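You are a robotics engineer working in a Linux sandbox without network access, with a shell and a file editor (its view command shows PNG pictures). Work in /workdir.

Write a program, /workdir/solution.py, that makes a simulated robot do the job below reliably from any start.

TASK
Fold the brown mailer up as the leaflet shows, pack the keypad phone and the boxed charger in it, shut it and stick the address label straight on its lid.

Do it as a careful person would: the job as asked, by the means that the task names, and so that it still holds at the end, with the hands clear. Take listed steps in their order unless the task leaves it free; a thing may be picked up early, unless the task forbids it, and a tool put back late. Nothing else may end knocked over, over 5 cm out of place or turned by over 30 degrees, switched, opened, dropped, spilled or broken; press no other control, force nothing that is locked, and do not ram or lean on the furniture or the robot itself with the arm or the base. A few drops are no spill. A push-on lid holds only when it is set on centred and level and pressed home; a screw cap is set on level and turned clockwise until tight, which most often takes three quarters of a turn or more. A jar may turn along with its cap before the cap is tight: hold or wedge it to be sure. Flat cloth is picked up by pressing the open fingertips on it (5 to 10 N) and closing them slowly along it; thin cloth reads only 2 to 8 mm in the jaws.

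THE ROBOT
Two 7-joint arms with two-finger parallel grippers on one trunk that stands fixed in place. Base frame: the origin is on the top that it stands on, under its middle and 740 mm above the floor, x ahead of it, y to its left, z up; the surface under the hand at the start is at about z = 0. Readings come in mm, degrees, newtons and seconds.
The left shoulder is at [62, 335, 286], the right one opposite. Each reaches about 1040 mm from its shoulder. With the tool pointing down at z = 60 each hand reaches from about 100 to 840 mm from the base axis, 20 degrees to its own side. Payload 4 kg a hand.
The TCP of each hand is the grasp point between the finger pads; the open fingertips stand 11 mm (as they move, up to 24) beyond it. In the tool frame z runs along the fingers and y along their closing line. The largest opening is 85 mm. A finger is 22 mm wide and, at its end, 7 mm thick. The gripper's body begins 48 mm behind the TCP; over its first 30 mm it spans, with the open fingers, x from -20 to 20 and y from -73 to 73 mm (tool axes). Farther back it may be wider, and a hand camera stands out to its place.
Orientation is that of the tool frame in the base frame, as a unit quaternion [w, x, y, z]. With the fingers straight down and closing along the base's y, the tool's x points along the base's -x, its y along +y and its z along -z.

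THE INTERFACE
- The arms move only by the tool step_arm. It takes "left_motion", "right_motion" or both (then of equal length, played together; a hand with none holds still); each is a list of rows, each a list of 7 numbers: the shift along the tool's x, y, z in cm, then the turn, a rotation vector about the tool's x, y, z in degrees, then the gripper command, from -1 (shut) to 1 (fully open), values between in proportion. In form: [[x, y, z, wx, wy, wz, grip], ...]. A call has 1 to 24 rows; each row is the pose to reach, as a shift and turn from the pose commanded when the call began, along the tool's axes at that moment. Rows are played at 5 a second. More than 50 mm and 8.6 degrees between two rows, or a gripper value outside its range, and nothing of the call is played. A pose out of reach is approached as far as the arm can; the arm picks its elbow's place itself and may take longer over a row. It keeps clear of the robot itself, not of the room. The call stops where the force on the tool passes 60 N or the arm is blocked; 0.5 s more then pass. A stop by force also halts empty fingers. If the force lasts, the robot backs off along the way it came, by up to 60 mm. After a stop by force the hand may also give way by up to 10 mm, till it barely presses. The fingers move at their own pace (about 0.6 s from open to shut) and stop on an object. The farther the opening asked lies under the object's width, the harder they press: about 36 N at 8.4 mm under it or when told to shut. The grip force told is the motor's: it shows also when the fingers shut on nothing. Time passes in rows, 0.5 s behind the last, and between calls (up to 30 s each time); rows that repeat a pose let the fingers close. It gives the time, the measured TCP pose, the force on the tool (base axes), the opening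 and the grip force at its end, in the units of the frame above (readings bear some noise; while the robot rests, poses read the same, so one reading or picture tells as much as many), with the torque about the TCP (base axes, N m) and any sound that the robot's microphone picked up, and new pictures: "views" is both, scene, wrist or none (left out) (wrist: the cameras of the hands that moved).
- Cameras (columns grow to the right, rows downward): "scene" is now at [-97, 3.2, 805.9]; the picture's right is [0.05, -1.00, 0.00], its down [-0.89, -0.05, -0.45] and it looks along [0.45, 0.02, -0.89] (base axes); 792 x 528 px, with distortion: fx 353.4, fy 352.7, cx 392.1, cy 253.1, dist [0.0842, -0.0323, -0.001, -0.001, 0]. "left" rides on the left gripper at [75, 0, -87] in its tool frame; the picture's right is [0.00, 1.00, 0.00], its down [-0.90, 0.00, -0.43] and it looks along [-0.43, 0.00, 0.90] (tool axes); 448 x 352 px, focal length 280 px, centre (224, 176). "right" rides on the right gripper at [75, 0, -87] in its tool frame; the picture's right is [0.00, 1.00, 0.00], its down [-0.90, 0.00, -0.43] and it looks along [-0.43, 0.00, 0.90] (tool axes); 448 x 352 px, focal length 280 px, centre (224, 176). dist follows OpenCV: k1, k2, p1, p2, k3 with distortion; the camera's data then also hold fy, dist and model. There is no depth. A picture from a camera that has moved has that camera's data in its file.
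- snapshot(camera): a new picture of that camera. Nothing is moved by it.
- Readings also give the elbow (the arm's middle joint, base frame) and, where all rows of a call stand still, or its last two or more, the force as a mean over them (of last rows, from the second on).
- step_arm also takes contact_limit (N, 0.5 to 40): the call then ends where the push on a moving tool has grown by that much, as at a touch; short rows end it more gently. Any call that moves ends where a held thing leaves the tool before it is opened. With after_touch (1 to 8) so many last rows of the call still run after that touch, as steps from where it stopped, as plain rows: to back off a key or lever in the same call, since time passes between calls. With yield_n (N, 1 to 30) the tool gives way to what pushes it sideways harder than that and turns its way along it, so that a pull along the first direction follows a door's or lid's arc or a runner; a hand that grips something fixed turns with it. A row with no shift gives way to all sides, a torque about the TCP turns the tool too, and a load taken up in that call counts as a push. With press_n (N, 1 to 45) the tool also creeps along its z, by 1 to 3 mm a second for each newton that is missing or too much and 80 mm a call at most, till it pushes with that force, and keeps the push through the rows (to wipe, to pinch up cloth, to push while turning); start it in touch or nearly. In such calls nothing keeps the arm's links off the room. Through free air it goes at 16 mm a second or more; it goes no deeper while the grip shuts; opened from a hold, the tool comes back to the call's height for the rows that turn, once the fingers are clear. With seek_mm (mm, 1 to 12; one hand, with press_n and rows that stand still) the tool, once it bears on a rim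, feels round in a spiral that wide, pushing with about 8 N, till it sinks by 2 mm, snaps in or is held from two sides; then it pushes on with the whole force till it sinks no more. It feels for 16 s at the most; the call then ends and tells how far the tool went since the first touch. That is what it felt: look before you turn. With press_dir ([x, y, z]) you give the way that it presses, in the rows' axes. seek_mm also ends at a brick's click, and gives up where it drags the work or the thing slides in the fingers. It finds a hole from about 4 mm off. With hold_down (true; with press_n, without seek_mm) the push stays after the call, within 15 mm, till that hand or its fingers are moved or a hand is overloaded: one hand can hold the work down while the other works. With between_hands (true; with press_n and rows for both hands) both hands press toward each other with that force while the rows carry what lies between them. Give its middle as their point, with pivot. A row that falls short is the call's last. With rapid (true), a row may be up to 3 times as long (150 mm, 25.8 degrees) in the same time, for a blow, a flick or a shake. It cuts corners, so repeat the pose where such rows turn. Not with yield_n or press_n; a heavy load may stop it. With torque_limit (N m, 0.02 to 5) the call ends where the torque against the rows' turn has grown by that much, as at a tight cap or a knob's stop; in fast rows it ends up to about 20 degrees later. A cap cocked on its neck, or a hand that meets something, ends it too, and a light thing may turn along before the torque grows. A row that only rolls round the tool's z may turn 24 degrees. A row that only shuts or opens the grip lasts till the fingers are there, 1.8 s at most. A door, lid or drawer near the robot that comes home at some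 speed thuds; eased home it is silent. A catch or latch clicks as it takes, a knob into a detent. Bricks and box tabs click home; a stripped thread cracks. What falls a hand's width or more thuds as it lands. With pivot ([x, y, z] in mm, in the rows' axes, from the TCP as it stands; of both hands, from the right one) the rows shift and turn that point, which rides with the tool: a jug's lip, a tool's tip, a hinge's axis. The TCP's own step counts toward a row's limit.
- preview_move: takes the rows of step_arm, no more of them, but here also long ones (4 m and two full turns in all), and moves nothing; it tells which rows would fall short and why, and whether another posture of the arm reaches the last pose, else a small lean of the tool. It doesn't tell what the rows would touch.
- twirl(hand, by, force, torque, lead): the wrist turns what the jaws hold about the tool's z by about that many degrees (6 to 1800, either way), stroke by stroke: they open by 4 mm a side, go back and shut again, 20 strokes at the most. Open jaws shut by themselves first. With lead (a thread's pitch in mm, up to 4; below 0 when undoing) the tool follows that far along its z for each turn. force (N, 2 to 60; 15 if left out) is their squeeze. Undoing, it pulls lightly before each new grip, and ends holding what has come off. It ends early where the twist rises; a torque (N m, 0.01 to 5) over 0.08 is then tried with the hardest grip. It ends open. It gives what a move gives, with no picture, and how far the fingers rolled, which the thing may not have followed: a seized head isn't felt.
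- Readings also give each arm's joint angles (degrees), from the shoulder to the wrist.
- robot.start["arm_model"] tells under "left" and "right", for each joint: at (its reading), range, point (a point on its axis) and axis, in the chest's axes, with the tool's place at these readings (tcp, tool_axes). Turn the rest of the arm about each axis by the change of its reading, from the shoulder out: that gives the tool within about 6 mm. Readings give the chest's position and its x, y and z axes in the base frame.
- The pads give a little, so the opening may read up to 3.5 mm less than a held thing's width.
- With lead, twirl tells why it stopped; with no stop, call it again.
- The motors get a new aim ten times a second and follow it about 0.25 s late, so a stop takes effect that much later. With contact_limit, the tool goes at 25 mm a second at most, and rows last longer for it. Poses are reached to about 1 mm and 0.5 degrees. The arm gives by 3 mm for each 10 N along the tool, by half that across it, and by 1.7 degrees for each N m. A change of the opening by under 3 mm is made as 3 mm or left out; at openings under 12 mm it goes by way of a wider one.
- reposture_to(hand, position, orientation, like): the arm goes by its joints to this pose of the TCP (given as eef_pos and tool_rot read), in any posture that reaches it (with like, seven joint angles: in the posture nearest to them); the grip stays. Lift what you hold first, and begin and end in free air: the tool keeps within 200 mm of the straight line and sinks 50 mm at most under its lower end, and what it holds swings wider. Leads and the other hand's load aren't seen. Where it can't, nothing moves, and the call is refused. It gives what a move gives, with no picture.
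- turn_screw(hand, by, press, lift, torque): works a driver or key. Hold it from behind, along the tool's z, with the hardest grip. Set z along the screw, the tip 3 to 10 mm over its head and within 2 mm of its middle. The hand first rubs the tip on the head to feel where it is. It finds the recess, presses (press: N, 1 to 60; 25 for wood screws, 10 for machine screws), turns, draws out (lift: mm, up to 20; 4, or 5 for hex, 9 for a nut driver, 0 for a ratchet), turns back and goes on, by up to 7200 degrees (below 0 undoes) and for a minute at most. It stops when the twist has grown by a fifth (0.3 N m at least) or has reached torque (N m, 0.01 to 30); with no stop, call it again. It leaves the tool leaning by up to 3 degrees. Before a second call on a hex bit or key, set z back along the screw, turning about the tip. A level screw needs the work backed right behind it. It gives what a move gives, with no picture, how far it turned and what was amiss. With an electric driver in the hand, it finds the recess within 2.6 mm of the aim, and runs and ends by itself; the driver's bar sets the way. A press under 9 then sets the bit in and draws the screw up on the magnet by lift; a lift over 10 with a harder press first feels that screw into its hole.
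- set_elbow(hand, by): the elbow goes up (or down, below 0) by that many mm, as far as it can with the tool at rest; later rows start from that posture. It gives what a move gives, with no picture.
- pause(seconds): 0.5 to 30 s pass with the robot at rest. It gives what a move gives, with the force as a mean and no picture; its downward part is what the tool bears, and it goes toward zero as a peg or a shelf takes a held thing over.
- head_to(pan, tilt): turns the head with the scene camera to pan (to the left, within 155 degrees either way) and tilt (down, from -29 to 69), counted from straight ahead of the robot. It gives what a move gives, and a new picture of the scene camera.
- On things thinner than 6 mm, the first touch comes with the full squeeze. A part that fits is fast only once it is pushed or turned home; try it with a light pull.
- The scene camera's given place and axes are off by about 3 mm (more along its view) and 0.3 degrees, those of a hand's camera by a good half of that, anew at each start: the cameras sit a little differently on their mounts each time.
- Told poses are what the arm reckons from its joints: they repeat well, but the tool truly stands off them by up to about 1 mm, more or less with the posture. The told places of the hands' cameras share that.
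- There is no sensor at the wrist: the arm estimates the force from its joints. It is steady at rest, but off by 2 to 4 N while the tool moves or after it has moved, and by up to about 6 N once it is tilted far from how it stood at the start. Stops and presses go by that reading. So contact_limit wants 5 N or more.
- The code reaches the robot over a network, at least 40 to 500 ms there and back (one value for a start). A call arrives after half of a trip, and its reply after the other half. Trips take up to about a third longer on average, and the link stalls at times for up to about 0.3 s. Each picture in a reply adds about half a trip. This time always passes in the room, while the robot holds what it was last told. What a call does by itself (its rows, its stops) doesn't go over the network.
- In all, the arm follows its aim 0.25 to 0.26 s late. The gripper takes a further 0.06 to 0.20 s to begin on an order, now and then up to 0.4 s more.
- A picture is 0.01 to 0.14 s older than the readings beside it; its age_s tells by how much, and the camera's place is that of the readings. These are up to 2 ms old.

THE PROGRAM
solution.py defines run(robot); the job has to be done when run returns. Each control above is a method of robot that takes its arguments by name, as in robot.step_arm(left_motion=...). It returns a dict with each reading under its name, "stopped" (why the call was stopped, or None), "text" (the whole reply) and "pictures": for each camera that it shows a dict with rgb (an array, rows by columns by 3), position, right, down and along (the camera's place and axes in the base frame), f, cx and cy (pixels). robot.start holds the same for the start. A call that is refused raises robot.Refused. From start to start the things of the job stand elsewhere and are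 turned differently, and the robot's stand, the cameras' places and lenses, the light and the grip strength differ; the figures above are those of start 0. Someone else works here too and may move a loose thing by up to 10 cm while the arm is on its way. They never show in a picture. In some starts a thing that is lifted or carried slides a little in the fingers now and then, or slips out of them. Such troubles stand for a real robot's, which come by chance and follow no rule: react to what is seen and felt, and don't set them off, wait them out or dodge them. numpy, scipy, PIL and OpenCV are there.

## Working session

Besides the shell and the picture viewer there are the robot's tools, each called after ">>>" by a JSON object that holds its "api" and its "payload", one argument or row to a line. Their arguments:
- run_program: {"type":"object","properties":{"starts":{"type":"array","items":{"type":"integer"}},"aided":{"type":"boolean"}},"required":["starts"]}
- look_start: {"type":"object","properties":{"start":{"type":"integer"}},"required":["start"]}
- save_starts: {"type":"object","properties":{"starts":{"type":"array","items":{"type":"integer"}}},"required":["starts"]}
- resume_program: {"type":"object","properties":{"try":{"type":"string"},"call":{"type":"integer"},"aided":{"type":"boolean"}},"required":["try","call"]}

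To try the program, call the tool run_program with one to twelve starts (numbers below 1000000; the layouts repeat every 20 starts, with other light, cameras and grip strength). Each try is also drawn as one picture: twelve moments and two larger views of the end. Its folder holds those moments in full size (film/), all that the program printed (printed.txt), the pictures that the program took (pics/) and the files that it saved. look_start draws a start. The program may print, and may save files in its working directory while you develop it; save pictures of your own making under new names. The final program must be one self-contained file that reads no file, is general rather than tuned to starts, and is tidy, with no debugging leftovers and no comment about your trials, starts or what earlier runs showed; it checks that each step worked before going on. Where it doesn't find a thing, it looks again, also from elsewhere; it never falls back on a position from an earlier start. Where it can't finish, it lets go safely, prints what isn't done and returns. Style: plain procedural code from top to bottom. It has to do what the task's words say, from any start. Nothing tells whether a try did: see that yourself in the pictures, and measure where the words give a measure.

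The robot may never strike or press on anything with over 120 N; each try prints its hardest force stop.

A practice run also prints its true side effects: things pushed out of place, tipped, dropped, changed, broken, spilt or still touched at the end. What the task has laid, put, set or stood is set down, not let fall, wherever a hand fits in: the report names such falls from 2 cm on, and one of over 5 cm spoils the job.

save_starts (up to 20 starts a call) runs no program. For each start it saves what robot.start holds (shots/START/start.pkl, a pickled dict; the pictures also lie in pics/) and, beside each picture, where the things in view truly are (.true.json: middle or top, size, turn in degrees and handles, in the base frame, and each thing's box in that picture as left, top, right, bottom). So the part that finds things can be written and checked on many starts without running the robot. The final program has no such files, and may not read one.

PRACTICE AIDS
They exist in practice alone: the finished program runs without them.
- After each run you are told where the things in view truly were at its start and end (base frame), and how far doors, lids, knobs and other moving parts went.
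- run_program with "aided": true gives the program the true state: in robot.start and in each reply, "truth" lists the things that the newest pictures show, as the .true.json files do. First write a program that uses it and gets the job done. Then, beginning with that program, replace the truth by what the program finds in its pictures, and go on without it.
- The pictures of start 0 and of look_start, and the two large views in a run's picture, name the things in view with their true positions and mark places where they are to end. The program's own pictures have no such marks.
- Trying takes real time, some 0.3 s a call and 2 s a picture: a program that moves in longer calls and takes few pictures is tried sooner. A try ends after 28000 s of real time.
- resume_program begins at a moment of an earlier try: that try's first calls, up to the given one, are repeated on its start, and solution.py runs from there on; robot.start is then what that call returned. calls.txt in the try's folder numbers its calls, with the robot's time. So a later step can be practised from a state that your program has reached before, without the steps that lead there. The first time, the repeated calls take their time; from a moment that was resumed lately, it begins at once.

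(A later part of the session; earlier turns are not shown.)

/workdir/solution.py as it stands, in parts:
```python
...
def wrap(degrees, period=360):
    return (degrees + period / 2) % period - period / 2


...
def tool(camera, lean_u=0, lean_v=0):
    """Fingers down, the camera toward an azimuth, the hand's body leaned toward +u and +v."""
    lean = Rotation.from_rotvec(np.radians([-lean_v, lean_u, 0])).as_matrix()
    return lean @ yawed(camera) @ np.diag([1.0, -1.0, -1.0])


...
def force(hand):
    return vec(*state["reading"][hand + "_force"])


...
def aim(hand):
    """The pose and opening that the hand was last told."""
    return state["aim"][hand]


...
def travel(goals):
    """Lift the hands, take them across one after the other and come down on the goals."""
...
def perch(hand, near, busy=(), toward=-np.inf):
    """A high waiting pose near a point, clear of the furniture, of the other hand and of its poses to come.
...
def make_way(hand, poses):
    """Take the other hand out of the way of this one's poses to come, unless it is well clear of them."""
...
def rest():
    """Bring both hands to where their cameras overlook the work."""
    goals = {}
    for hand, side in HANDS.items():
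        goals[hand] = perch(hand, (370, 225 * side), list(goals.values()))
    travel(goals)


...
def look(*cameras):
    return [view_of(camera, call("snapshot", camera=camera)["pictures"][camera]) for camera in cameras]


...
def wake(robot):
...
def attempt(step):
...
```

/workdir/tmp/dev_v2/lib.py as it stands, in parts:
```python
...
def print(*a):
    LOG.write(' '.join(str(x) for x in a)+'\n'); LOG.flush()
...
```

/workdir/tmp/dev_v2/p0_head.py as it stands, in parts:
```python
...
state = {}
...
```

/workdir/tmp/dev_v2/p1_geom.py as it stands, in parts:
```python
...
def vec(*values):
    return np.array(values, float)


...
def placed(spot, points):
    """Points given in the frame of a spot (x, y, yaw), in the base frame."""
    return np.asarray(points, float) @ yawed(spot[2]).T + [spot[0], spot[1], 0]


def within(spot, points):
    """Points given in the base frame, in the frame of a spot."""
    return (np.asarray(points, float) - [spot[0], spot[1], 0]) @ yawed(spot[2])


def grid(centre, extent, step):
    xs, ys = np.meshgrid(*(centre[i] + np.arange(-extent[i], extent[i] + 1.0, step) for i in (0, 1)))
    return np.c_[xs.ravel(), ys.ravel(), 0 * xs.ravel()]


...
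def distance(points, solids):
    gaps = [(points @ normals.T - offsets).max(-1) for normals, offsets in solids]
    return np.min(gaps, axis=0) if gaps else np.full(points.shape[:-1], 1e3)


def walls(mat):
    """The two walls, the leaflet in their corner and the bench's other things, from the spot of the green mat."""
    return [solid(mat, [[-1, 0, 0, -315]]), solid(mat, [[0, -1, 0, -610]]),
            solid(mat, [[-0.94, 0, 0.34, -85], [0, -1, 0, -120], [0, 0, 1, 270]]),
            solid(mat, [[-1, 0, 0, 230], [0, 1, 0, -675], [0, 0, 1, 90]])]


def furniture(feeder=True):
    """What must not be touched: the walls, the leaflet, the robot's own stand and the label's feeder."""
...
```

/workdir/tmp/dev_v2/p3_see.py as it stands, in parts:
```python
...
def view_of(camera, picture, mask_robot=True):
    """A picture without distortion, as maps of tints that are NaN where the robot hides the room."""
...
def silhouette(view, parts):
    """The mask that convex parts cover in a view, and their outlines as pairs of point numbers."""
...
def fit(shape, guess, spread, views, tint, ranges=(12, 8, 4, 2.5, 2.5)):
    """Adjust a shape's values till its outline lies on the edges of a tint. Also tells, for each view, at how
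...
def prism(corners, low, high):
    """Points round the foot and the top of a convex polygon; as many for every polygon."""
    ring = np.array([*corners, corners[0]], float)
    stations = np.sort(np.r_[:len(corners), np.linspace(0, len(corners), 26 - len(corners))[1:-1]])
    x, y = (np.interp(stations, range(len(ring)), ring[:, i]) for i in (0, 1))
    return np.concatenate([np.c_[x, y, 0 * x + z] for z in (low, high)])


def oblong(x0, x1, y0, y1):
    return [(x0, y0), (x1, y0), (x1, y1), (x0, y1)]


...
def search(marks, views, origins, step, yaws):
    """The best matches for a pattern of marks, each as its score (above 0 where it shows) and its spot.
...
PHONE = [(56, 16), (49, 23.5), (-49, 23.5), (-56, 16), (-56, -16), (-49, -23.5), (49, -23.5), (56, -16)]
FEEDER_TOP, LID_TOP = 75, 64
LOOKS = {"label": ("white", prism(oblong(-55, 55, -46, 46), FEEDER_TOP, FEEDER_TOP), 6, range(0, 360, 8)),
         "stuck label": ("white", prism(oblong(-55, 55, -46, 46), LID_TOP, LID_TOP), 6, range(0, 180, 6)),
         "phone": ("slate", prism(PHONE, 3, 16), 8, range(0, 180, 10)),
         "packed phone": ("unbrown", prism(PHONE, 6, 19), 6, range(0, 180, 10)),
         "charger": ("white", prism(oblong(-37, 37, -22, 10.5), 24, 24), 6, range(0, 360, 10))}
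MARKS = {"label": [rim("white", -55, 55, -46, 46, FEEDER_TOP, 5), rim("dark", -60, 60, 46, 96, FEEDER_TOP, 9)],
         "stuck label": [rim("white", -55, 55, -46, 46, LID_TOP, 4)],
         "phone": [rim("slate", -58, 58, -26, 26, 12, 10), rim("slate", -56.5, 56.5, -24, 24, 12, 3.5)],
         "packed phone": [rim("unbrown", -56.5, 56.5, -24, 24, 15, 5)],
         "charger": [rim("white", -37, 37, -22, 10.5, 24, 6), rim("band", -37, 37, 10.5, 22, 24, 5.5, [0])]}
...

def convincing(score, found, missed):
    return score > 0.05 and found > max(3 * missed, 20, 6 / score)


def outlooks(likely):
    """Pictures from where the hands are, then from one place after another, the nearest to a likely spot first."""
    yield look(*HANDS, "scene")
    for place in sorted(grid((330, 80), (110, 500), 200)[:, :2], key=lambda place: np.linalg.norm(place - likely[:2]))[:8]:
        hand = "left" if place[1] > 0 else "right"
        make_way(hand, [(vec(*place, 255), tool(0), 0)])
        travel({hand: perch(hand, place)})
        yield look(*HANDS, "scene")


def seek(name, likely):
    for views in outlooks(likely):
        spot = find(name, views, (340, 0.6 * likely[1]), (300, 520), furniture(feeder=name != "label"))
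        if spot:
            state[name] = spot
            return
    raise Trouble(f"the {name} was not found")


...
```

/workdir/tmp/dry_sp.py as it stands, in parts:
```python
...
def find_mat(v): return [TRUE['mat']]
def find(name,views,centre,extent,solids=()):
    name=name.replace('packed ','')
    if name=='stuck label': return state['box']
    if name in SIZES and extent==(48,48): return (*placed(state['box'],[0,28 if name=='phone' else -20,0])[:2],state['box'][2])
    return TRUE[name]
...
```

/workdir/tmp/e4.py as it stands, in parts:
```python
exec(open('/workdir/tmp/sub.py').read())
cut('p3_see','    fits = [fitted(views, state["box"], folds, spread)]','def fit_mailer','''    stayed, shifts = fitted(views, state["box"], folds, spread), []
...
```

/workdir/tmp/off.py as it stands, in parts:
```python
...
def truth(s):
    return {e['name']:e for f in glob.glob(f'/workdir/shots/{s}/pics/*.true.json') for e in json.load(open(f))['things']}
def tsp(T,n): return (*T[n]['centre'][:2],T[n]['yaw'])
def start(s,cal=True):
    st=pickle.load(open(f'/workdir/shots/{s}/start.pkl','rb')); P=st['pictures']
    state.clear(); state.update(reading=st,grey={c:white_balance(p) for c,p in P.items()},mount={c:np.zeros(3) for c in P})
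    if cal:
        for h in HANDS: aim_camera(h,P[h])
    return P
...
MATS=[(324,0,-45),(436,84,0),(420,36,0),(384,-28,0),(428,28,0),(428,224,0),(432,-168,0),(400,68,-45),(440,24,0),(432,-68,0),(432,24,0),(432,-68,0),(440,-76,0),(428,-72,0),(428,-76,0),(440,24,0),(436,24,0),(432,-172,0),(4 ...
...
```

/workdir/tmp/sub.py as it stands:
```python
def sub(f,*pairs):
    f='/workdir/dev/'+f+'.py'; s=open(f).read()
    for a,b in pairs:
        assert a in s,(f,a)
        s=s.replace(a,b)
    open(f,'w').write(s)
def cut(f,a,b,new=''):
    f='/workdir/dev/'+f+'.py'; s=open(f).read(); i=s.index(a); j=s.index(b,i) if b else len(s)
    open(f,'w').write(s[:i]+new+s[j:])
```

```bash
cd /workdir; cat tmp/c2.py | head -50; echo ------; cat tmp/ph3.py | head -40; find . -name "*.gz" | wc -l; find . -name "*.gz" | cut -d/ -f2-3 | sort | uniq -c | tail -30; ls shots | tr '\n' ' '; grep -n "def grid" -A6 dev/p1_geom.py; sed -n '150,239p' dev/p2_move.py
```

```text
exec(open('/workdir/tmp/t4.py').read().split("if __name__")[0])
_c=convincing; C=[]
def convincing(s,a,b):
    r=_c(s,a,b); C.append((r,round(float((a-3*b)*(1+s))),round(float(s),2),int(a),int(b))); return r
for f in sorted(glob.glob('/workdir/runs/'+sys.argv[1]+'/log.txt')):
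    d=f[:-8]
    for l in open(f):
        m=re.match(r'F(\d+) (pick|look_inside|seek) charger',l)
        if not m: continue
        n=int(m[1]); V,T=ld(d,n); 
        if m[2]!='seek': V=V[-1:]
        if 'boxed charger' not in T: continue
        sp=tsp(T,'boxed charger'); C.clear()
        r=find('charger',V,sp,(30,30)) if m[2]!='seek' else find('charger',V,(340,180),(300,520),furniture())
        e=r and vec(r[0]-sp[0],r[1]-sp[1],wrap(r[2]-sp[2]))
        sc=sorted(set(c[2] for c in C))
        if r is None or abs(e).max()>4 or max(C)[2]<.35: print(d[-12:],n,m[2],e,max(C),'OLD',l.strip()[-45:])
print('ok')
------
exec(open('/workdir/tmp/off.py').read())
import sys,os
cases=[]
for d in sorted(glob.glob('/workdir/runs/'+sys.argv[1])):
    for l in open(d+'/log.txt'):
        m=re.match(r'F(\d+) (\w+) (packed )?phone',l)
        if m and m.group(2)[:4] in sys.argv[2]: cases.append((d,int(m.group(1)),m.group(2)))
_c=convincing; C=[]
def convincing(s,a,b): C.append((_c(s,a,b),(a-3*b)*(1+s),f"{s:.2f} {a}:{b}")); return C[-1][0]
for d,n,who in cases:
    state.update(load=None); r,p,v=saved(f'{d}/look{n:03d}.pkl')
    T={e['name']:e for e in r['truth']}; t=tsp(T,'keypad phone'); C.clear()
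    spot=find('packed phone',[v],r['box'],(48,48)) if who[0]=='l' else find('phone',[v],vec(*t[:2])+[7,-9],(30,30))
    print(f"{d[-3:]}/{n} {who[:4]} {max(C)[2]} "+('-' if not spot else f"e{np.hypot(spot[0]-t[0],spot[1]-t[1]):.1f}/{wrap(spot[2]-t[2],180):.1f}"),end=' | ')
0
0 1 10 101 1016 1017 1022 1023 11 12 13 14 15 16 17 18 19 2 21 3 4 41 5 6 61 7 8 81 9 45:def grid(centre, extent, step):
46-    xs, ys = np.meshgrid(*(centre[i] + np.arange(-extent[i], extent[i] + 1.0, step) for i in (0, 1)))
47-    return np.c_[xs.ravel(), ys.ravel(), 0 * xs.ravel()]
48-
49-
50-def tool(camera, lean_u=0, lean_v=0):
51-    """Fingers down, the camera toward an azimuth, the hand's body leaned toward +u and +v."""
        legs = [(passed(hand, a, b), not rolls_far(a, b)) for a, b in zip([start] + way, way)]
        return min(enough, *[clearance({hand: stacked(poses), OTHER[hand]: other}, solids, hand, straight).min()
                             for poses, straight in legs], clearance({hand: way[0]}, []))

    solids = furniture() + [solid((0, 0, 0), [[0, 0, 1, ceiling() - 45]])]
    enough = min(25, clearance({hand: goal, OTHER[hand]: other}, solids, hand) - 2,
                 clearance({hand: start, OTHER[hand]: other}, solids, hand, False) - 2)
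    if room([goal]) >= enough:
        return enough, [goal]
    middle = blend(start, goal, 0.5)
    vias = [high((point + UP * z, tool(camera), start[2])) for point in grid((340, 200 * HANDS[hand]), (110, 240), 110)
            for z in (230, 340) for camera in (azimuth(start), azimuth(goal), 0)]
    vias += [shifted(pose, UP * z) for z in (0, 70, 150) for pose in (middle, (goal[0], *start[1:]), (start[0], *goal[1:]))]
    via = max(vias, key=lambda via: room([via, goal]) - np.linalg.norm(via[0] - middle[0]) / 60
              - (angle_between(start[1], via[1]) + angle_between(via[1], goal[1])) / 60)
    return max(((room(way), way) for way in ([goal], [via, goal])), key=lambda option: option[0])


def cross(hand, way):
    for pose in way:
        if rolls_far(aim(hand), pose):
            halfway = passed(hand, aim(hand), pose)[6]
            if np.linalg.norm(halfway[0] - blend(aim(hand), pose, 0.5)[0]) > 100:
                swing(hand, halfway)
            swing(hand, pose)
        else:
            fly({hand: [opened(pose, aim(hand)[2])]})


def routes(goals):
    """The order in which the hands best cross to their goals, as (room, hand, way) for each."""
    def in_order(order):
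        poses, plan = {hand: aim(hand) for hand in HANDS}, []
        for hand in order:
            room, way = route(hand, poses[hand], high(goals[hand]), poses[OTHER[hand]])
            plan.append((room, hand, way))
            poses[hand] = way[-1]
        return plan

    return max(map(in_order, permutations(goals)), key=lambda plan: min(room - 2 * len(way) for room, _, way in plan))


def fly_if_apart(goals):
    ways = {hand: [goal] for hand, goal in goals.items()
            if np.linalg.norm(goal[0] - aim(hand)[0]) + angle_between(goal[1], aim(hand)[1]) + abs(goal[2] - aim(hand)[2]) > 1}
    if ways:
        fly(ways)


def travel(goals):
    """Lift the hands, take them across one after the other and come down on the goals."""
    fly_if_apart({hand: high(aim(hand)) for hand in goals})
    plan = routes(goals)
    if len(plan) == 2 and min(plan)[0] < 5:
        make_way(plan[0][1], [goals[plan[0][1]]])
        plan = routes(goals)
    check(min(plan)[0] > -25, "there is no clear way for the arm")
    for _, hand, way in plan:
        if np.linalg.norm(way[-1][0] - aim(hand)[0]) + angle_between(way[-1][1], aim(hand)[1]) > 1:
            cross(hand, way)
    fly_if_apart(goals)


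def perch(hand, near, busy=(), toward=-np.inf):
    """A high waiting pose near a point, clear of the furniture, of the other hand and of its poses to come.

    The fingers point straight down, or toward a height at that point."""
    places = [(point + UP * z, tool(camera, *np.degrees(np.arctan2(point[:2] - near, z - toward))), 0)
              for point in grid(near, (180, 180), 45) for z in (255, 330) for camera in (0, azimuth(aim(hand)))]
    room = clearance({hand: stacked(places), OTHER[hand]: stacked([aim(OTHER[hand]), *busy], 1)}, furniture(), only=hand)
    cost = [np.linalg.norm(p - [*near, 255]) / 8 + (angle_between(R, tool(0)) + angle_between(R, aim(hand)[1]) / 2) / 30
            for p, R, _ in places]
    return high(places[np.argmax(np.minimum(room.min(0), 50) - cost)])


def make_way(hand, poses):
    """Take the other hand out of the way of this one's poses to come, unless it is well clear of them."""
    other = OTHER[hand]
    busy = [*poses, *map(high, poses), *passed(hand, high(aim(hand)), high(poses[0]))]
    fly_if_apart({other: high(aim(other))})
    if clearance({other: aim(other), hand: stacked(busy)}, [], only=other).min() < 35:
        travel({other: perch(other, (330, 340 * HANDS[other]), busy)})


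def rest():
    """Bring both hands to where their cameras overlook the work."""
    goals = {}
    for hand, side in HANDS.items():
        goals[hand] = perch(hand, (370, 225 * side), list(goals.values()))
    travel(goals)
```

>>> {"api": "save_starts", "payload": {
  "starts": [2000,2001,2002,2003,2004,2005,2006,2007,2008,2009,2010,2011,2012,2013,2014,2015,2016,2017,2018,1067]
}}

```text
shots/2000: start.pkl, pics/000_scene.true.json, pics/000_right.true.json, pics/000_left.true.json
shots/2001: start.pkl, pics/000_scene.true.json, pics/000_right.true.json, pics/000_left.true.json
shots/2002: start.pkl, pics/000_scene.true.json, pics/000_right.true.json, pics/000_left.true.json
shots/2003: start.pkl, pics/000_scene.true.json, pics/000_right.true.json, pics/000_left.true.json
shots/2004: start.pkl, pics/000_scene.true.json, pics/000_right.true.json, pics/000_left.true.json
shots/2005: start.pkl, pics/000_scene.true.json, pics/000_right.true.json, pics/000_left.true.json
shots/2006: start.pkl, pics/000_scene.true.json, pics/000_right.true.json, pics/000_left.true.json
shots/2007: start.pkl, pics/000_scene.true.json, pics/000_right.true.json, pics/000_left.true.json
shots/2008: start.pkl, pics/000_scene.true.json, pics/000_right.true.json, pics/000_left.true.json
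shots/2009: start.pkl, pics/000_scene.true.json, pics/000_right.true.json, pics/000_left.true.json
shots/2010: start.pkl, pics/000_scene.true.json, pics/000_right.true.json, pics/000_left.true.json
shots/2011: start.pkl, pics/000_scene.true.json, pics/000_right.true.json, pics/000_left.true.json
shots/2012: start.pkl, pics/000_scene.true.json, pics/000_right.true.json, pics/000_left.true.json
shots/2013: start.pkl, pics/000_scene.true.json, pics/000_right.true.json, pics/000_left.true.json
shots/2014: start.pkl, pics/000_scene.true.json, pics/000_right.true.json, pics/000_left.true.json
shots/2015: start.pkl, pics/000_scene.true.json, pics/000_right.true.json, pics/000_left.true.json
shots/2016: start.pkl, pics/000_scene.true.json, pics/000_right.true.json, pics/000_left.true.json
shots/2017: start.pkl, pics/000_scene.true.json, pics/000_right.true.json, pics/000_left.true.json
shots/2018: start.pkl, pics/000_scene.true.json, pics/000_right.true.json, pics/000_left.true.json
shots/1067: start.pkl, pics/000_scene.true.json, pics/000_right.true.json, pics/000_left.true.json
```

```bash
cd /workdir; cp -r dev tmp/dev_v3; python3 - <<'E'
exec(open('/workdir/tmp/sub.py').read())
sub('p3_see',
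('''def convincing(score, found, missed):
    return score > 0.05 and found > max(3 * missed, 20, 6 / score)
''','''def convincing(score, found, missed):
    """A sighting needs a long outline, or a short one that is whole and clear."""
    return (score > 0.05 and found > max(3 * missed, 20, 6 / score)) or (score > 0.25 and found > 15 + 4 * missed)
'''),
('''    for place in sorted(grid((330, 80), (110, 500), 200)[:, :2], key=lambda place: np.linalg.norm(place - likely[:2]))[:8]:
        hand = "left" if place[1] > 0 else "right"
''','''    near = sorted(grid((330, 80), (110, 500), 200)[:, :2], key=lambda place: np.linalg.norm(place - likely[:2]))[:8]
    for place in [*near, *grid((580, 200), (0, 200), 200)[::-1, :2]]:
        hand = "left" if place[1] > 0 else "right"
'''),
('''def seek(name, likely):
    for views in outlooks(likely):
        spot''','''def hide_feeder(views, tint):
    """Blank out the feeder, whose dark top and white label look much like the phone and the charger."""
    for view in views:
        view[tint][silhouette(view, placed(state["label"], FEEDER)[None])[0] > 0] = np.nan


def seek(name, likely):
    for views in outlooks(likely):
        if name != "label":
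            hide_feeder(views, LOOKS[name][0])
        spot'''),
('''FEEDER_TOP, LID_TOP = 75, 64
''','''FEEDER_TOP, LID_TOP = 75, 64
FEEDER = prism(oblong(-63, 63, -49, 99), 0, FEEDER_TOP + 2)
'''))
E
cat > tmp/reg4.py <<'E'
import sys
exec(open('/workdir/tmp/off.py').read())
new=convincing
def old(score,found,missed): return score > 0.05 and found > max(3 * missed, 20, 6 / score)
def leads(name,views,solids):
    tint, points, step, yaws = LOOKS[name]
    origins,out=grid((340,180),(300,520),step),[]
    for score, spot in search(MARKS[name], views, origins[distance(origins, solids) > 0], step, yaws):
        for _ in range(2):
            spot, matches = fit(lambda v: placed(v, points)[None], spot, (20, 20, 20), views, tint, (9, 6, 4, 2.5))
        out.append((float(score),*map(int,matches.sum(0)),tuple(spot)))
    return out
def verdict(L,c,t):
    b=max((c(s,f,m),(f-3*m)*(1+s),sp,(round(s,2),f,m)) for s,f,m,sp in L)
    if not b[0]: return '-'
    e=np.hypot(b[2][0]-t[0],b[2][1]-t[1])
    return f'ok{e:.0f}' if e<12 else f'WRONG{b[3]}{vec(*b[2])}'
for s in map(int,sys.argv[1:]):
    P=start(s); T=truth(s); state.update(load=None,locked=[])
    if 'address label' not in T: print(s,'no label'); continue
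    mk=lambda:[view_of(c,P[c]) for c in ('left','right','scene')]
    V=mk(); lt=T['address label']['centre']
    state['label']=find('label',V,lt[:2],(12,12))
    if not state['label']: print(s,'label not seen'); continue
    try: mats=find_mat(V)
    except Trouble: mats=[MATS[s%20]]
    state['walls']=walls(min(mats, key=lambda mat: within(mat, [*state["label"][:2], 0])[1]))
    line=f'{s}'
    for name,tn in (('phone','keypad phone'),('charger','boxed charger')):
        t=tsp(T,tn) if tn in T else (9e3,9e3,0); tint=LOOKS[name][0]
        V=mk(); hide_feeder(V,tint); L=leads(name,V,furniture()); line+=f' | {name} {verdict(L,old,t)} {verdict(L,new,t)}'
        if tn in T:
            for v in V: v[tint][silhouette(v,placed(t,prism(oblong(-70,70,-45,45),0,30))[None])[0]>0]=np.nan
            L=leads(name,V,furniture()); line+=f' hid {verdict(L,old,t)} {verdict(L,new,t)} top{max((round(s_,2),f,m) for s_,f,m,_ in L)}'
    print(line,flush=True)
E
export OMP_NUM_THREADS=1 OPENBLAS_NUM_THREADS=1; (timeout 200 python3 tmp/reg4.py 1067 2000 2001 2002 2003 2004 2005 2006 2007 2008 1016 1017 7 0 1 2 3 4 5 6 8 9 > tmp/ra.txt 2>&1 &) ; timeout 200 python3 tmp/reg4.py 2009 2010 2011 2012 2013 2014 2015 2016 2017 2018 1022 1023 19 10 11 12 13 14 15 16 17 18 > tmp/rb.txt 2>&1; sleep 3; cat tmp/ra.txt tmp/rb.txt
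```

```text
1067 | phone ok2 ok2 hid - - top(0.18, 7, 3) | charger ok2 ok2 hid - - top(0.39, 22, 27)
2000 | phone ok4 ok4 hid - - top(0.16, 8, 2) | charger ok1 ok1 hid - - top(0.5, 0, 0)
2001 | phone - - hid - - top(0.18, 7, 2) | charger ok2 ok2 hid - - top(0.38, 19, 23)
2002 | phone ok6 ok6 hid - - top(0.17, 9, 3) | charger - ok5 hid - - top(0.34, 17, 24)
2003 | phone ok4 ok4 hid - - top(0.18, 8, 2) | charger - ok4 hid - - top(0.29, 0, 1)
2004 | phone ok1 ok1 hid - - top(0.19, 8, 3) | charger ok2 ok2 hid - - top(0.5, 0, 0)
2005 | phone ok1 ok1 hid - - top(0.17, 7, 2) | charger ok2 ok2 hid - - top(0.3, 15, 17)
2006 label not seen
2007 | phone ok4 ok4 hid - - top(0.2, 11, 3) | charger - - hid - - top(0.32, 29, 45)
2008 | phone ok8 ok8 hid - - top(0.16, 8, 2) | charger ok0 ok0 hid - - top(0.32, 0, 0)
1016 | phone ok5 ok5 hid - - top(0.17, 8, 2) | charger - - hid - - top(0.21, 11, 13)
1017 | phone ok9 ok9 hid - - top(0.17, 8, 2) | charger - ok5 hid - - top(0.48, 26, 21)
7 | phone ok2 ok2 hid - - top(0.18, 8, 3) | charger ok1 ok1 hid - - top(0.45, 0, 14)
0 | phone ok4 ok4 hid - - top(0.17, 8, 1) | charger ok1 ok1 hid - - top(0.5, 0, 0)
1 | phone ok2 ok2 hid - - top(0.19, 10, 3) | charger ok1 ok1 hid - - top(0.5, 0, 14)
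2 | phone WRONG(0.44, 27, 0)[121.8 208.9  55.1] WRONG(0.44, 27, 0)[121.8 208.9  55.1] hid - - top(0.14, 6, 3) | charger - WRONG(0.5, 16, 0)[260.7 343.6  20.8] hid - - top(0.25, 0, 0)
3 | phone ok12 ok12 hid - - top(0.18, 8, 3) | charger ok7 ok7 hid - - top(0.31, 0, 1)
2009 | phone ok3 ok3 hid - - top(0.17, 7, 3) | charger ok1 ok1 hid - - top(0.5, 0, 0)
2010 | phone ok6 ok6 hid - - top(0.17, 6, 3) | charger ok3 ok3 hid - - top(0.4, 0, 0)
2011 | phone ok6 ok6 hid - - top(0.17, 7, 3) | charger ok1 ok1 hid - - top(0.49, 0, 0)
2012 | phone ok2 ok2 hid - - top(0.15, 7, 3) | charger - ok5 hid - - top(0.25, 0, 0)
2013 | phone ok0 ok0 hid - - top(0.17, 9, 1) | charger ok1 ok1 hid - - top(0.4, 0, 0)
2014 | phone ok4 ok4 hid - - top(0.18, 5, 4) | charger ok1 ok1 hid - - top(0.42, 0, 0)
2015 | phone ok3 ok3 hid - - top(0.17, 8, 1) | charger - - hid - - top(0.31, 20, 33)
2016 | phone ok5 ok5 hid - - top(0.17, 9, 1) | charger - - hid - - top(0.28, 35, 47)
2017 | phone ok9 ok9 hid - - top(0.17, 6, 6) | charger - ok6 hid - - top(0.25, 0, 0)
2018 | phone ok3 ok3 hid - - top(0.18, 8, 3) | charger ok2 ok2 hid - - top(0.5, 0, 0)
1022 | phone ok5 ok5 hid - - top(0.14, 8, 3) | charger ok0 ok0 hid - - top(0.31, 0, 0)
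1023 | phone ok7 ok7 hid - - top(0.16, 8, 4) | charger ok3 ok3 hid - - top(0.25, 0, 1)
19 | phone - ok2 hid - - top(0.19, 9, 4) | charger ok2 ok2 hid - - top(0.32, 23, 27)
10 | phone ok2 ok2 hid - - top(0.16, 7, 2) | charger ok1 ok1 hid - - top(0.5, 0, 0)
11 | phone ok3 ok3 hid - - top(0.17, 8, 2) | charger ok2 ok2 hid - - top(0.38, 0, 0)
12 | phone ok2 ok2 hid - - top(0.19, 8, 2) | charger - ok0 hid - - top(0.29, 4, 12)
13 | phone ok10 ok10 hid - - top(0.15, 9, 7) | charger ok0 ok0 hid - - top(0.43, 0, 0)
```

```bash
cd /workdir; cat dev/p[0-8]_*.py > tmp/final_v4.py; cat > tmp/reg5.py <<'E'
import sys
exec(open('/workdir/tmp/off.py').read())
for s in map(int,sys.argv[1:]):
    P=start(s); T=truth(s); state.update(load=None,locked=[])
    V=[view_of(c,P[c]) for c in ('left','right','scene')]
    for name,tn in (('phone','keypad phone'),('charger','boxed charger')):
        t=tsp(T,tn); sp=find(name,V,vec(*t[:2])+[2,-3],(24,24))
        print(s,name,vec(*t),sp and vec(sp[0]-t[0],sp[1]-t[1],wrap(sp[2]-t[2],180 if name=='phone' else 360)),end=' | ')
    print()
E
python3 tmp/reg5.py 2 2002 2003 1017 2012 2017 12 19; cat tmp/ra.txt | tail -5; cat tmp/rb.txt | tail -3
python3 - <<'E'
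src=open('/workdir/tmp/final_v4.py').read()
src+='''

def run(robot):
    wake(robot)
    attempt(survey)
    T={e['name']:e for e in state['reading'].get('truth',[])}
    print({k:np.round(state[k],1).tolist() for k in ('phone','charger','label','box')})
    for place in grid((580, 200), (0, 200), 200)[::-1, :2]:
        hand = "left" if place[1] > 0 else "right"
        make_way(hand, [(vec(*place, 255), tool(0), 0)])
        travel({hand: perch(hand, place)})
        v=look(hand)
        print(place, np.round(aim(hand)[0]), np.round(force(hand),1))
    rest()
'''
open('/workdir/solution.py','w').write(src)
E
```

```text
2 phone [ 135.  207. -126.] [-13.2   1.9   1.1] | 2 charger [273. 341.  20.] [-12.3   2.6   0.7] | 
2002 phone [ 135.  207. -126.] [-2.2 -5.6  0.8] | 2002 charger [273. 341.  20.] [-1.  -5.1  0.2] | 
2003 phone [299. 298. -37.] [ 1.5 -3.7  0.8] | 2003 charger [102. 131. -97.] [ 2.2 -3.6 -0.4] | 
1017 phone [154. 209.  18.] [-6.3 -6.7  0.1] | 1017 charger [118.  -7.  63.] [-3.3 -4.1 -0.8] | 
2012 phone [362. 196.   0.] [0.4 1.7 0.8] | 2012 charger [ 270.  282. -172.] [-2.  -5.  -0.2] | 
2017 phone [154. 209.  18.] [-6.  -7.2  0.8] | 2017 charger [118.  -7.  63.] [-3.3 -5.4 -0.7] | 
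12 phone [362. 196.   0.] [-0.2  2.2  1. ] | 12 charger [ 270.  282. -172.] [0.3 0.3 0.2] | 
19 phone [247. 473.   1.] None | 19 charger [ 424.  512. -100.] [-1.5 -0.3  0.1] | 
7 | phone ok2 ok2 hid - - top(0.18, 8, 3) | charger ok1 ok1 hid - - top(0.45, 0, 14)
0 | phone ok4 ok4 hid - - top(0.17, 8, 1) | charger ok1 ok1 hid - - top(0.5, 0, 0)
1 | phone ok2 ok2 hid - - top(0.19, 10, 3) | charger ok1 ok1 hid - - top(0.5, 0, 14)
2 | phone WRONG(0.44, 27, 0)[121.8 208.9  55.1] WRONG(0.44, 27, 0)[121.8 208.9  55.1] hid - - top(0.14, 6, 3) | charger - WRONG(0.5, 16, 0)[260.7 343.6  20.8] hid - - top(0.25, 0, 0)
3 | phone ok12 ok12 hid - - top(0.18, 8, 3) | charger ok7 ok7 hid - - top(0.31, 0, 1)
11 | phone ok3 ok3 hid - - top(0.17, 8, 2) | charger ok2 ok2 hid - - top(0.38, 0, 0)
12 | phone ok2 ok2 hid - - top(0.19, 8, 2) | charger - ok0 hid - - top(0.29, 4, 12)
13 | phone ok10 ok10 hid - - top(0.15, 9, 7) | charger ok0 ok0 hid - - top(0.43, 0, 0)
```

>>> {"api": "run_program", "payload": {
  "starts": [1067,1060,1066,1065],
  "aided": true
}}

```text
start 1067: the program ran to its end; ended at 51 s after 30 calls; force stops 0; side effects: none; picture: runs/085_start1067/film.png
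truly, at the start (base frame, mm): brown mailer middle [287.0, 155.0, 2.0], turned 9.0 degrees; keypad phone middle [501.0, 317.0, 8.0], turned 97.0 degrees; brown mailer inside top [286.0, 159.0, 3.0], turned 9.0 degrees; boxed charger middle [543.0, 492.0, 12.0], turned 147.0 degrees; address label middle [158.0, -158.0, 75.0], turned -157.0 degrees; brown mailer right front ear middle [417.0, 90.0, 2.0], turned to -0.0 degrees (shut 90.0, open 0.0); brown mailer front wall middle [300.0, 70.0, 2.0], turned to 0.0 degrees (shut 90.0, open 0.0); brown mailer right outer wall middle [415.0, 175.0, 2.0], turned to -0.0 degrees (shut 90.0, open 0.0); brown mailer right wall top middle [450.0, 180.0, 2.0], turned to 0.0 degrees (shut 90.0, open 0.0); brown mailer right inner wall middle [484.0, 186.0, 2.0], turned to 0.0 degrees (shut 90.0, open 0.0); brown mailer left front ear middle [183.0, 53.0, 2.0], turned to -0.0 degrees (shut 90.0, open 0.0); brown mailer right back ear middle [391.0, 256.0, 2.0], turned to 0.0 degrees (shut 90.0, open 0.0); brown mailer back wall middle [274.0, 239.0, 2.0], turned to -0.0 degrees (shut 90.0, open 0.0); brown mailer left outer wall middle [159.0, 134.0, 2.0], turned to -0.0 degrees (shut 90.0, open 0.0); brown mailer right lid wing middle [370.0, 339.0, 2.0], turned to 0.0 degrees (shut 90.0, open 0.0); brown mailer left wall top middle [124.0, 129.0, 2.0], turned to 0.0 degrees (shut 90.0, open 0.0)
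truly, at the end (base frame, mm): brown mailer middle [287.0, 155.0, 2.0], turned 9.0 degrees; keypad phone middle [501.0, 317.0, 8.0], turned 97.0 degrees; brown mailer inside top [286.0, 159.0, 3.0], turned 9.0 degrees; boxed charger middle [543.0, 492.0, 12.0], turned 147.0 degrees; address label middle [158.0, -158.0, 75.0], turned -157.0 degrees; brown mailer right back ear middle [391.0, 256.0, 2.0], turned to 0.0 degrees (shut 90.0, open 0.0); brown mailer right outer wall middle [415.0, 175.0, 2.0], turned to -0.0 degrees (shut 90.0, open 0.0); label feeder middle [173.0, -192.0, 38.0], turned -157.0 degrees; brown mailer right wall top middle [450.0, 180.0, 2.0], turned to 0.0 degrees (shut 90.0, open 0.0); brown mailer back wall middle [274.0, 239.0, 2.0], turned to -0.0 degrees (shut 90.0, open 0.0); brown mailer right lid wing middle [370.0, 339.0, 2.0], turned to 0.0 degrees (shut 90.0, open 0.0); brown mailer right inner wall middle [484.0, 186.0, 2.0], turned to 0.0 degrees (shut 90.0, open 0.0); brown mailer right front ear middle [417.0, 90.0, 2.0], turned to -0.0 degrees (shut 90.0, open 0.0); brown mailer lid middle [261.0, 322.0, 2.0], turned to -0.0 degrees (shut 90.0, open 0.0); brown mailer front wall middle [300.0, 70.0, 2.0], turned to 0.0 degrees (shut 90.0, open 0.0); brown mailer left back ear middle [157.0, 219.0, 2.0], turned to 0.0 degrees (shut 90.0, open 0.0)
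truly, parts that move: brown mailer right front ear turns from 90 (shut) to 0 (open) degrees: -0 at the start, -0 to -0 on the way, -0 at the end; brown mailer front wall turns from 90 (shut) to 0 (open) degrees: 0 at the start, 0 to 0 on the way, 0 at the end; brown mailer right outer wall turns from 90 (shut) to 0 (open) degrees: -0 at the start, -0 to -0 on the way, -0 at the end; brown mailer right wall top turns from 90 (shut) to 0 (open) degrees: 0 at the start, 0 to 0 on the way, 0 at the end; brown mailer right inner wall turns from 90 (shut) to 0 (open) degrees: 0 at the start, 0 to 0 on the way, 0 at the end; brown mailer left front ear turns from 90 (shut) to 0 (open) degrees: -0 at the start, -0 to -0 on the way, -0 at the end; brown mailer right back ear turns from 90 (shut) to 0 (open) degrees: 0 at the start, 0 to 0 on the way, 0 at the end; brown mailer back wall turns from 90 (shut) to 0 (open) degrees: -0 at the start, -0 to -0 on the way, -0 at the end
{'phone': [500.0, 317.6, 97.1], 'charger': [541.5, 490.7, 146.9], 'label': [156.0, -157.0, 202.3], 'box': [285.8, 156.0, 8.8]}
[580. 400.] [580. 400. 255.] [-0.3 -0.3 -1. ]
[580. 200.] [580. 200. 255.] [-0.5 -0.3 -0.4]
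[580.   0.] [535. -45. 255.] [-0.1 -0.6  1.4]

start 1060: the program ran to its end; ended at 50 s after 27 calls; force stops 0; side effects: none; picture: runs/085_start1060/film.png
truly, at the start (base frame, mm): brown mailer middle [214.0, 145.0, 2.0], turned -125.0 degrees; keypad phone middle [553.0, 226.0, 8.0], turned -118.0 degrees; brown mailer inside top [218.0, 143.0, 3.0], turned -125.0 degrees; boxed charger middle [470.0, 371.0, 12.0], turned -157.0 degrees; address label middle [132.0, -198.0, 75.0], turned -117.0 degrees; brown mailer left inner wall middle [330.0, 307.0, 2.0], turned to 0.0 degrees (shut 90.0, open 0.0); brown mailer left wall top middle [310.0, 279.0, 2.0], turned to 0.0 degrees (shut 90.0, open 0.0); brown mailer tuck flap middle [418.0, 0.0, 2.0], turned to -0.0 degrees (shut 90.0, open 0.0); brown mailer lid middle [352.0, 47.0, 2.0], turned to -0.0 degrees (shut 90.0, open 0.0); brown mailer left outer wall middle [290.0, 251.0, 2.0], turned to -0.0 degrees (shut 90.0, open 0.0); brown mailer right lid wing middle [289.0, -43.0, 2.0], turned to 0.0 degrees (shut 90.0, open 0.0); brown mailer left back ear middle [352.0, 193.0, 2.0], turned to 0.0 degrees (shut 90.0, open 0.0); brown mailer left front ear middle [215.0, 291.0, 2.0], turned to -0.0 degrees (shut 90.0, open 0.0); brown mailer back wall middle [284.0, 95.0, 2.0], turned to -0.0 degrees (shut 90.0, open 0.0); brown mailer left lid wing middle [416.0, 136.0, 2.0], turned to 0.0 degrees (shut 90.0, open 0.0); brown mailer right back ear middle [214.0, 0.0, 2.0], turned to 0.0 degrees (shut 90.0, open 0.0)
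truly, at the end (base frame, mm): brown mailer middle [214.0, 145.0, 2.0], turned -125.0 degrees; keypad phone middle [553.0, 226.0, 8.0], turned -118.0 degrees; brown mailer inside top [218.0, 143.0, 3.0], turned -125.0 degrees; boxed charger middle [470.0, 371.0, 12.0], turned -157.0 degrees; address label middle [132.0, -198.0, 75.0], turned -117.0 degrees; brown mailer left back ear middle [352.0, 193.0, 2.0], turned to 0.0 degrees (shut 90.0, open 0.0); brown mailer left wall top middle [310.0, 279.0, 2.0], turned to 0.0 degrees (shut 90.0, open 0.0); brown mailer left outer wall middle [290.0, 251.0, 2.0], turned to -0.0 degrees (shut 90.0, open 0.0); brown mailer left inner wall middle [330.0, 307.0, 2.0], turned to 0.0 degrees (shut 90.0, open 0.0); brown mailer left lid wing middle [416.0, 136.0, 2.0], turned to 0.0 degrees (shut 90.0, open 0.0); label feeder middle [165.0, -215.0, 38.0], turned -117.0 degrees; brown mailer back wall middle [284.0, 95.0, 2.0], turned to -0.0 degrees (shut 90.0, open 0.0); brown mailer left front ear middle [215.0, 291.0, 2.0], turned to -0.0 degrees (shut 90.0, open 0.0); brown mailer lid middle [352.0, 47.0, 2.0], turned to -0.0 degrees (shut 90.0, open 0.0); brown mailer right lid wing middle [289.0, -43.0, 2.0], turned to 0.0 degrees (shut 90.0, open 0.0); brown mailer front wall middle [145.0, 194.0, 2.0], turned to 0.0 degrees (shut 90.0, open 0.0)
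truly, parts that move: brown mailer left inner wall turns from 90 (shut) to 0 (open) degrees: 0 at the start, 0 to 0 on the way, 0 at the end; brown mailer left wall top turns from 90 (shut) to 0 (open) degrees: 0 at the start, 0 to 0 on the way, 0 at the end; brown mailer tuck flap turns from 90 (shut) to 0 (open) degrees: -0 at the start, -0 to -0 on the way, -0 at the end; brown mailer lid turns from 90 (shut) to 0 (open) degrees: -0 at the start, -0 to -0 on the way, -0 at the end; brown mailer left outer wall turns from 90 (shut) to 0 (open) degrees: -0 at the start, -0 to -0 on the way, -0 at the end; brown mailer right lid wing turns from 90 (shut) to 0 (open) degrees: 0 at the start, 0 to 0 on the way, 0 at the end; brown mailer left back ear turns from 90 (shut) to 0 (open) degrees: 0 at the start, 0 to 0 on the way, 0 at the end; brown mailer left front ear turns from 90 (shut) to 0 (open) degrees: -0 at the start, -0 to -0 on the way, -0 at the end
{'phone': [548.9, 225.4, 62.9], 'charger': [470.5, 370.5, 202.8], 'label': [132.6, -197.7, 243.2], 'box': [214.5, 146.4, -125.5]}
[580. 400.] [580. 400. 255.] [-1.4  1.   0.3]
[580. 200.] [580. 200. 255.] [-0.4 -0.5  0.3]
[580.   0.] [490.  45. 255.] [-2.5 -0.4  2. ]

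start 1066: the program ran to its end; ended at 64 s after 36 calls; force stops 0; side effects: none; picture: runs/085_start1066/film.png
truly, at the start (base frame, mm): brown mailer middle [347.0, -177.0, 2.0], turned -128.0 degrees; keypad phone middle [174.0, 26.0, 8.0], turned 175.0 degrees; brown mailer inside top [351.0, -180.0, 3.0], turned -128.0 degrees; boxed charger middle [369.0, 63.0, 12.0], turned -30.0 degrees; address label middle [192.0, -515.0, 75.0], turned -89.0 degrees; brown mailer left front ear middle [355.0, -32.0, 2.0], turned to -0.0 degrees (shut 90.0, open 0.0); brown mailer left outer wall middle [428.0, -75.0, 2.0], turned to -0.0 degrees (shut 90.0, open 0.0); brown mailer left wall top middle [450.0, -48.0, 2.0], turned to 0.0 degrees (shut 90.0, open 0.0); brown mailer left inner wall middle [471.0, -21.0, 2.0], turned to 0.0 degrees (shut 90.0, open 0.0); brown mailer front wall middle [281.0, -124.0, 2.0], turned to 0.0 degrees (shut 90.0, open 0.0); brown mailer right lid wing middle [412.0, -369.0, 2.0], turned to 0.0 degrees (shut 90.0, open 0.0); brown mailer left back ear middle [487.0, -137.0, 2.0], turned to 0.0 degrees (shut 90.0, open 0.0); brown mailer tuck flap middle [543.0, -333.0, 2.0], turned to -0.0 degrees (shut 90.0, open 0.0); brown mailer back wall middle [415.0, -231.0, 2.0], turned to -0.0 degrees (shut 90.0, open 0.0); brown mailer lid middle [480.0, -283.0, 2.0], turned to -0.0 degrees (shut 90.0, open 0.0); label feeder middle [229.0, -515.0, 38.0], turned -89.0 degrees
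truly, at the end (base frame, mm): brown mailer middle [347.0, -177.0, 2.0], turned -128.0 degrees; keypad phone middle [174.0, 26.0, 8.0], turned 175.0 degrees; brown mailer inside top [351.0, -180.0, 3.0], turned -128.0 degrees; boxed charger middle [369.0, 63.0, 12.0], turned -30.0 degrees; address label middle [192.0, -515.0, 75.0], turned -89.0 degrees; brown mailer back wall middle [415.0, -231.0, 2.0], turned to -0.0 degrees (shut 90.0, open 0.0); brown mailer right back ear middle [340.0, -323.0, 2.0], turned to 0.0 degrees (shut 90.0, open 0.0); brown mailer right outer wall middle [267.0, -279.0, 2.0], turned to -0.0 degrees (shut 90.0, open 0.0); brown mailer lid middle [480.0, -283.0, 2.0], turned to -0.0 degrees (shut 90.0, open 0.0); brown mailer front wall middle [281.0, -124.0, 2.0], turned to 0.0 degrees (shut 90.0, open 0.0); brown mailer left back ear middle [487.0, -137.0, 2.0], turned to 0.0 degrees (shut 90.0, open 0.0); brown mailer right wall top middle [245.0, -306.0, 2.0], turned to 0.0 degrees (shut 90.0, open 0.0); brown mailer right lid wing middle [412.0, -369.0, 2.0], turned to 0.0 degrees (shut 90.0, open 0.0); brown mailer left outer wall middle [428.0, -75.0, 2.0], turned to -0.0 degrees (shut 90.0, open 0.0); brown mailer right front ear middle [208.0, -218.0, 2.0], turned to -0.0 degrees (shut 90.0, open 0.0); leaflet middle [624.0, 198.0, 133.0], turned -94.0 degrees
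truly, parts that move: brown mailer left front ear turns from 90 (shut) to 0 (open) degrees: -0 at the start, -0 to -0 on the way, -0 at the end; brown mailer left outer wall turns from 90 (shut) to 0 (open) degrees: -0 at the start, -0 to -0 on the way, -0 at the end; brown mailer left wall top turns from 90 (shut) to 0 (open) degrees: 0 at the start, 0 to 0 on the way, 0 at the end; brown mailer left inner wall turns from 90 (shut) to 0 (open) degrees: 0 at the start, 0 to 0 on the way, 0 at the end; brown mailer front wall turns from 90 (shut) to 0 (open) degrees: 0 at the start, 0 to 0 on the way, 0 at the end; brown mailer right lid wing turns from 90 (shut) to 0 (open) degrees: 0 at the start, 0 to 0 on the way, 0 at the end; brown mailer left back ear turns from 90 (shut) to 0 (open) degrees: 0 at the start, 0 to 0 on the way, 0 at the end; brown mailer tuck flap turns from 90 (shut) to 0 (open) degrees: -0 at the start, -0 to -0 on the way, -0 at the end
{'phone': [175.5, 28.2, 176.2], 'charger': [368.2, 65.0, 330.1], 'label': [193.6, -514.2, 271.4], 'box': [349.3, -175.8, -128.4]}
[580. 400.] [535. 265. 255.] [ 1.3  0.4 -1.1]
[580. 200.] [535. 200. 255.] [1.  0.4 1.9]
[580.   0.] [535.   0. 255.] [ 0.2 -1.9  0.6]

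start 1065: the program ran to its end; ended at 68 s after 42 calls; force stops 0; side effects: none; picture: runs/085_start1065/film.png
truly, at the start (base frame, mm): brown mailer middle [344.0, 218.0, 2.0], turned -84.0 degrees; keypad phone middle [167.0, 581.0, 8.0], turned 146.0 degrees; brown mailer inside top [348.0, 219.0, 3.0], turned -84.0 degrees; boxed charger middle [375.0, 647.0, 12.0], turned -42.0 degrees; address label middle [240.0, -131.0, 75.0], turned -54.0 degrees; brown mailer right inner wall middle [365.0, 20.0, 2.0], turned to 0.0 degrees (shut 90.0, open 0.0); brown mailer right wall top middle [362.0, 55.0, 2.0], turned to 0.0 degrees (shut 90.0, open 0.0); label feeder middle [270.0, -109.0, 38.0], turned -54.0 degrees; brown mailer right outer wall middle [358.0, 89.0, 2.0], turned to -0.0 degrees (shut 90.0, open 0.0); brown mailer right back ear middle [440.0, 109.0, 2.0], turned to 0.0 degrees (shut 90.0, open 0.0); brown mailer right front ear middle [273.0, 91.0, 2.0], turned to -0.0 degrees (shut 90.0, open 0.0); brown mailer right lid wing middle [525.0, 127.0, 2.0], turned to 0.0 degrees (shut 90.0, open 0.0); brown mailer back wall middle [429.0, 228.0, 2.0], turned to -0.0 degrees (shut 90.0, open 0.0); brown mailer front wall middle [259.0, 209.0, 2.0], turned to 0.0 degrees (shut 90.0, open 0.0); brown mailer lid middle [513.0, 237.0, 2.0], turned to -0.0 degrees (shut 90.0, open 0.0); brown mailer tuck flap middle [592.0, 245.0, 2.0], turned to -0.0 degrees (shut 90.0, open 0.0)
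truly, at the end (base frame, mm): brown mailer middle [344.0, 218.0, 2.0], turned -84.0 degrees; keypad phone middle [167.0, 581.0, 8.0], turned 146.0 degrees; brown mailer inside top [348.0, 219.0, 3.0], turned -84.0 degrees; boxed charger middle [375.0, 647.0, 12.0], turned -42.0 degrees; address label middle [240.0, -131.0, 75.0], turned -54.0 degrees; brown mailer back wall middle [429.0, 228.0, 2.0], turned to -0.0 degrees (shut 90.0, open 0.0); label feeder middle [270.0, -109.0, 38.0], turned -54.0 degrees; brown mailer front wall middle [259.0, 209.0, 2.0], turned to 0.0 degrees (shut 90.0, open 0.0); brown mailer left back ear middle [415.0, 345.0, 2.0], turned to 0.0 degrees (shut 90.0, open 0.0); brown mailer left outer wall middle [330.0, 348.0, 2.0], turned to -0.0 degrees (shut 90.0, open 0.0); brown mailer right back ear middle [440.0, 109.0, 2.0], turned to 0.0 degrees (shut 90.0, open 0.0); brown mailer right outer wall middle [358.0, 89.0, 2.0], turned to -0.0 degrees (shut 90.0, open 0.0); brown mailer lid middle [513.0, 237.0, 2.0], turned to -0.0 degrees (shut 90.0, open 0.0); brown mailer left front ear middle [248.0, 328.0, 2.0], turned to -0.0 degrees (shut 90.0, open 0.0); brown mailer left wall top middle [326.0, 382.0, 2.0], turned to 0.0 degrees (shut 90.0, open 0.0); brown mailer right front ear middle [273.0, 91.0, 2.0], turned to -0.0 degrees (shut 90.0, open 0.0)
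truly, parts that move: brown mailer right inner wall turns from 90 (shut) to 0 (open) degrees: 0 at the start, 0 to 0 on the way, 0 at the end; brown mailer right wall top turns from 90 (shut) to 0 (open) degrees: 0 at the start, 0 to 0 on the way, 0 at the end; brown mailer right outer wall turns from 90 (shut) to 0 (open) degrees: -0 at the start, -0 to -0 on the way, -0 at the end; brown mailer right back ear turns from 90 (shut) to 0 (open) degrees: 0 at the start, 0 to 0 on the way, 0 at the end; brown mailer right front ear turns from 90 (shut) to 0 (open) degrees: -0 at the start, -0 to -0 on the way, -0 at the end; brown mailer right lid wing turns from 90 (shut) to 0 (open) degrees: 0 at the start, 0 to 0 on the way, 0 at the end; brown mailer back wall turns from 90 (shut) to 0 (open) degrees: -0 at the start, -0 to -0 on the way, -0 at the end; brown mailer front wall turns from 90 (shut) to 0 (open) degrees: 0 at the start, 0 to 0 on the way, 0 at the end
{'phone': [168.1, 580.8, 145.7], 'charger': [374.5, 647.0, 318.2], 'label': [241.4, -131.3, 306.2], 'box': [344.3, 218.3, -83.4]}
[580. 400.] [535. 400. 255.] [ 0.  -1.2  1.3]
[580. 200.] [580. 200. 255.] [-0.5 -1.5  0.6]
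[580.   0.] [580.   0. 255.] [ 1.8  0.5 -0.2]
```

```bash
cd /workdir; cp tmp/final_v4.py solution.py; diff tmp/final_v3.py solution.py; python3 -m pyflakes solution.py 2>&1 | head; python3 -c "import ast;ast.parse(open('solution.py').read())"; grep -n "truth\|open(" solution.py
```

```text
685a686
> FEEDER = prism(oblong(-63, 63, -49, 99), 0, FEEDER_TOP + 2)
721c722,723
<     return score > 0.05 and found > max(3 * missed, 20, 6 / score)
---
>     """A sighting needs a long outline, or a short one that is whole and clear."""
>     return (score > 0.05 and found > max(3 * missed, 20, 6 / score)) or (score > 0.25 and found > 15 + 4 * missed)
727c729,730
<     for place in sorted(grid((330, 80), (110, 500), 200)[:, :2], key=lambda place: np.linalg.norm(place - likely[:2]))[:8]:
---
>     near = sorted(grid((330, 80), (110, 500), 200)[:, :2], key=lambda place: np.linalg.norm(place - likely[:2]))[:8]
>     for place in [*near, *grid((580, 200), (0, 200), 200)[::-1, :2]]:
733a737,742
> def hide_feeder(views, tint):
>     """Blank out the feeder, whose dark top and white label look much like the phone and the charger."""
>     for view in views:
>         view[tint][silhouette(view, placed(state["label"], FEEDER)[None])[0] > 0] = np.nan
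> 
> 
735a745,746
>         if name != "label":
>             hide_feeder(views, LOOKS[name][0])
python3.13: No module named pyflakes
```

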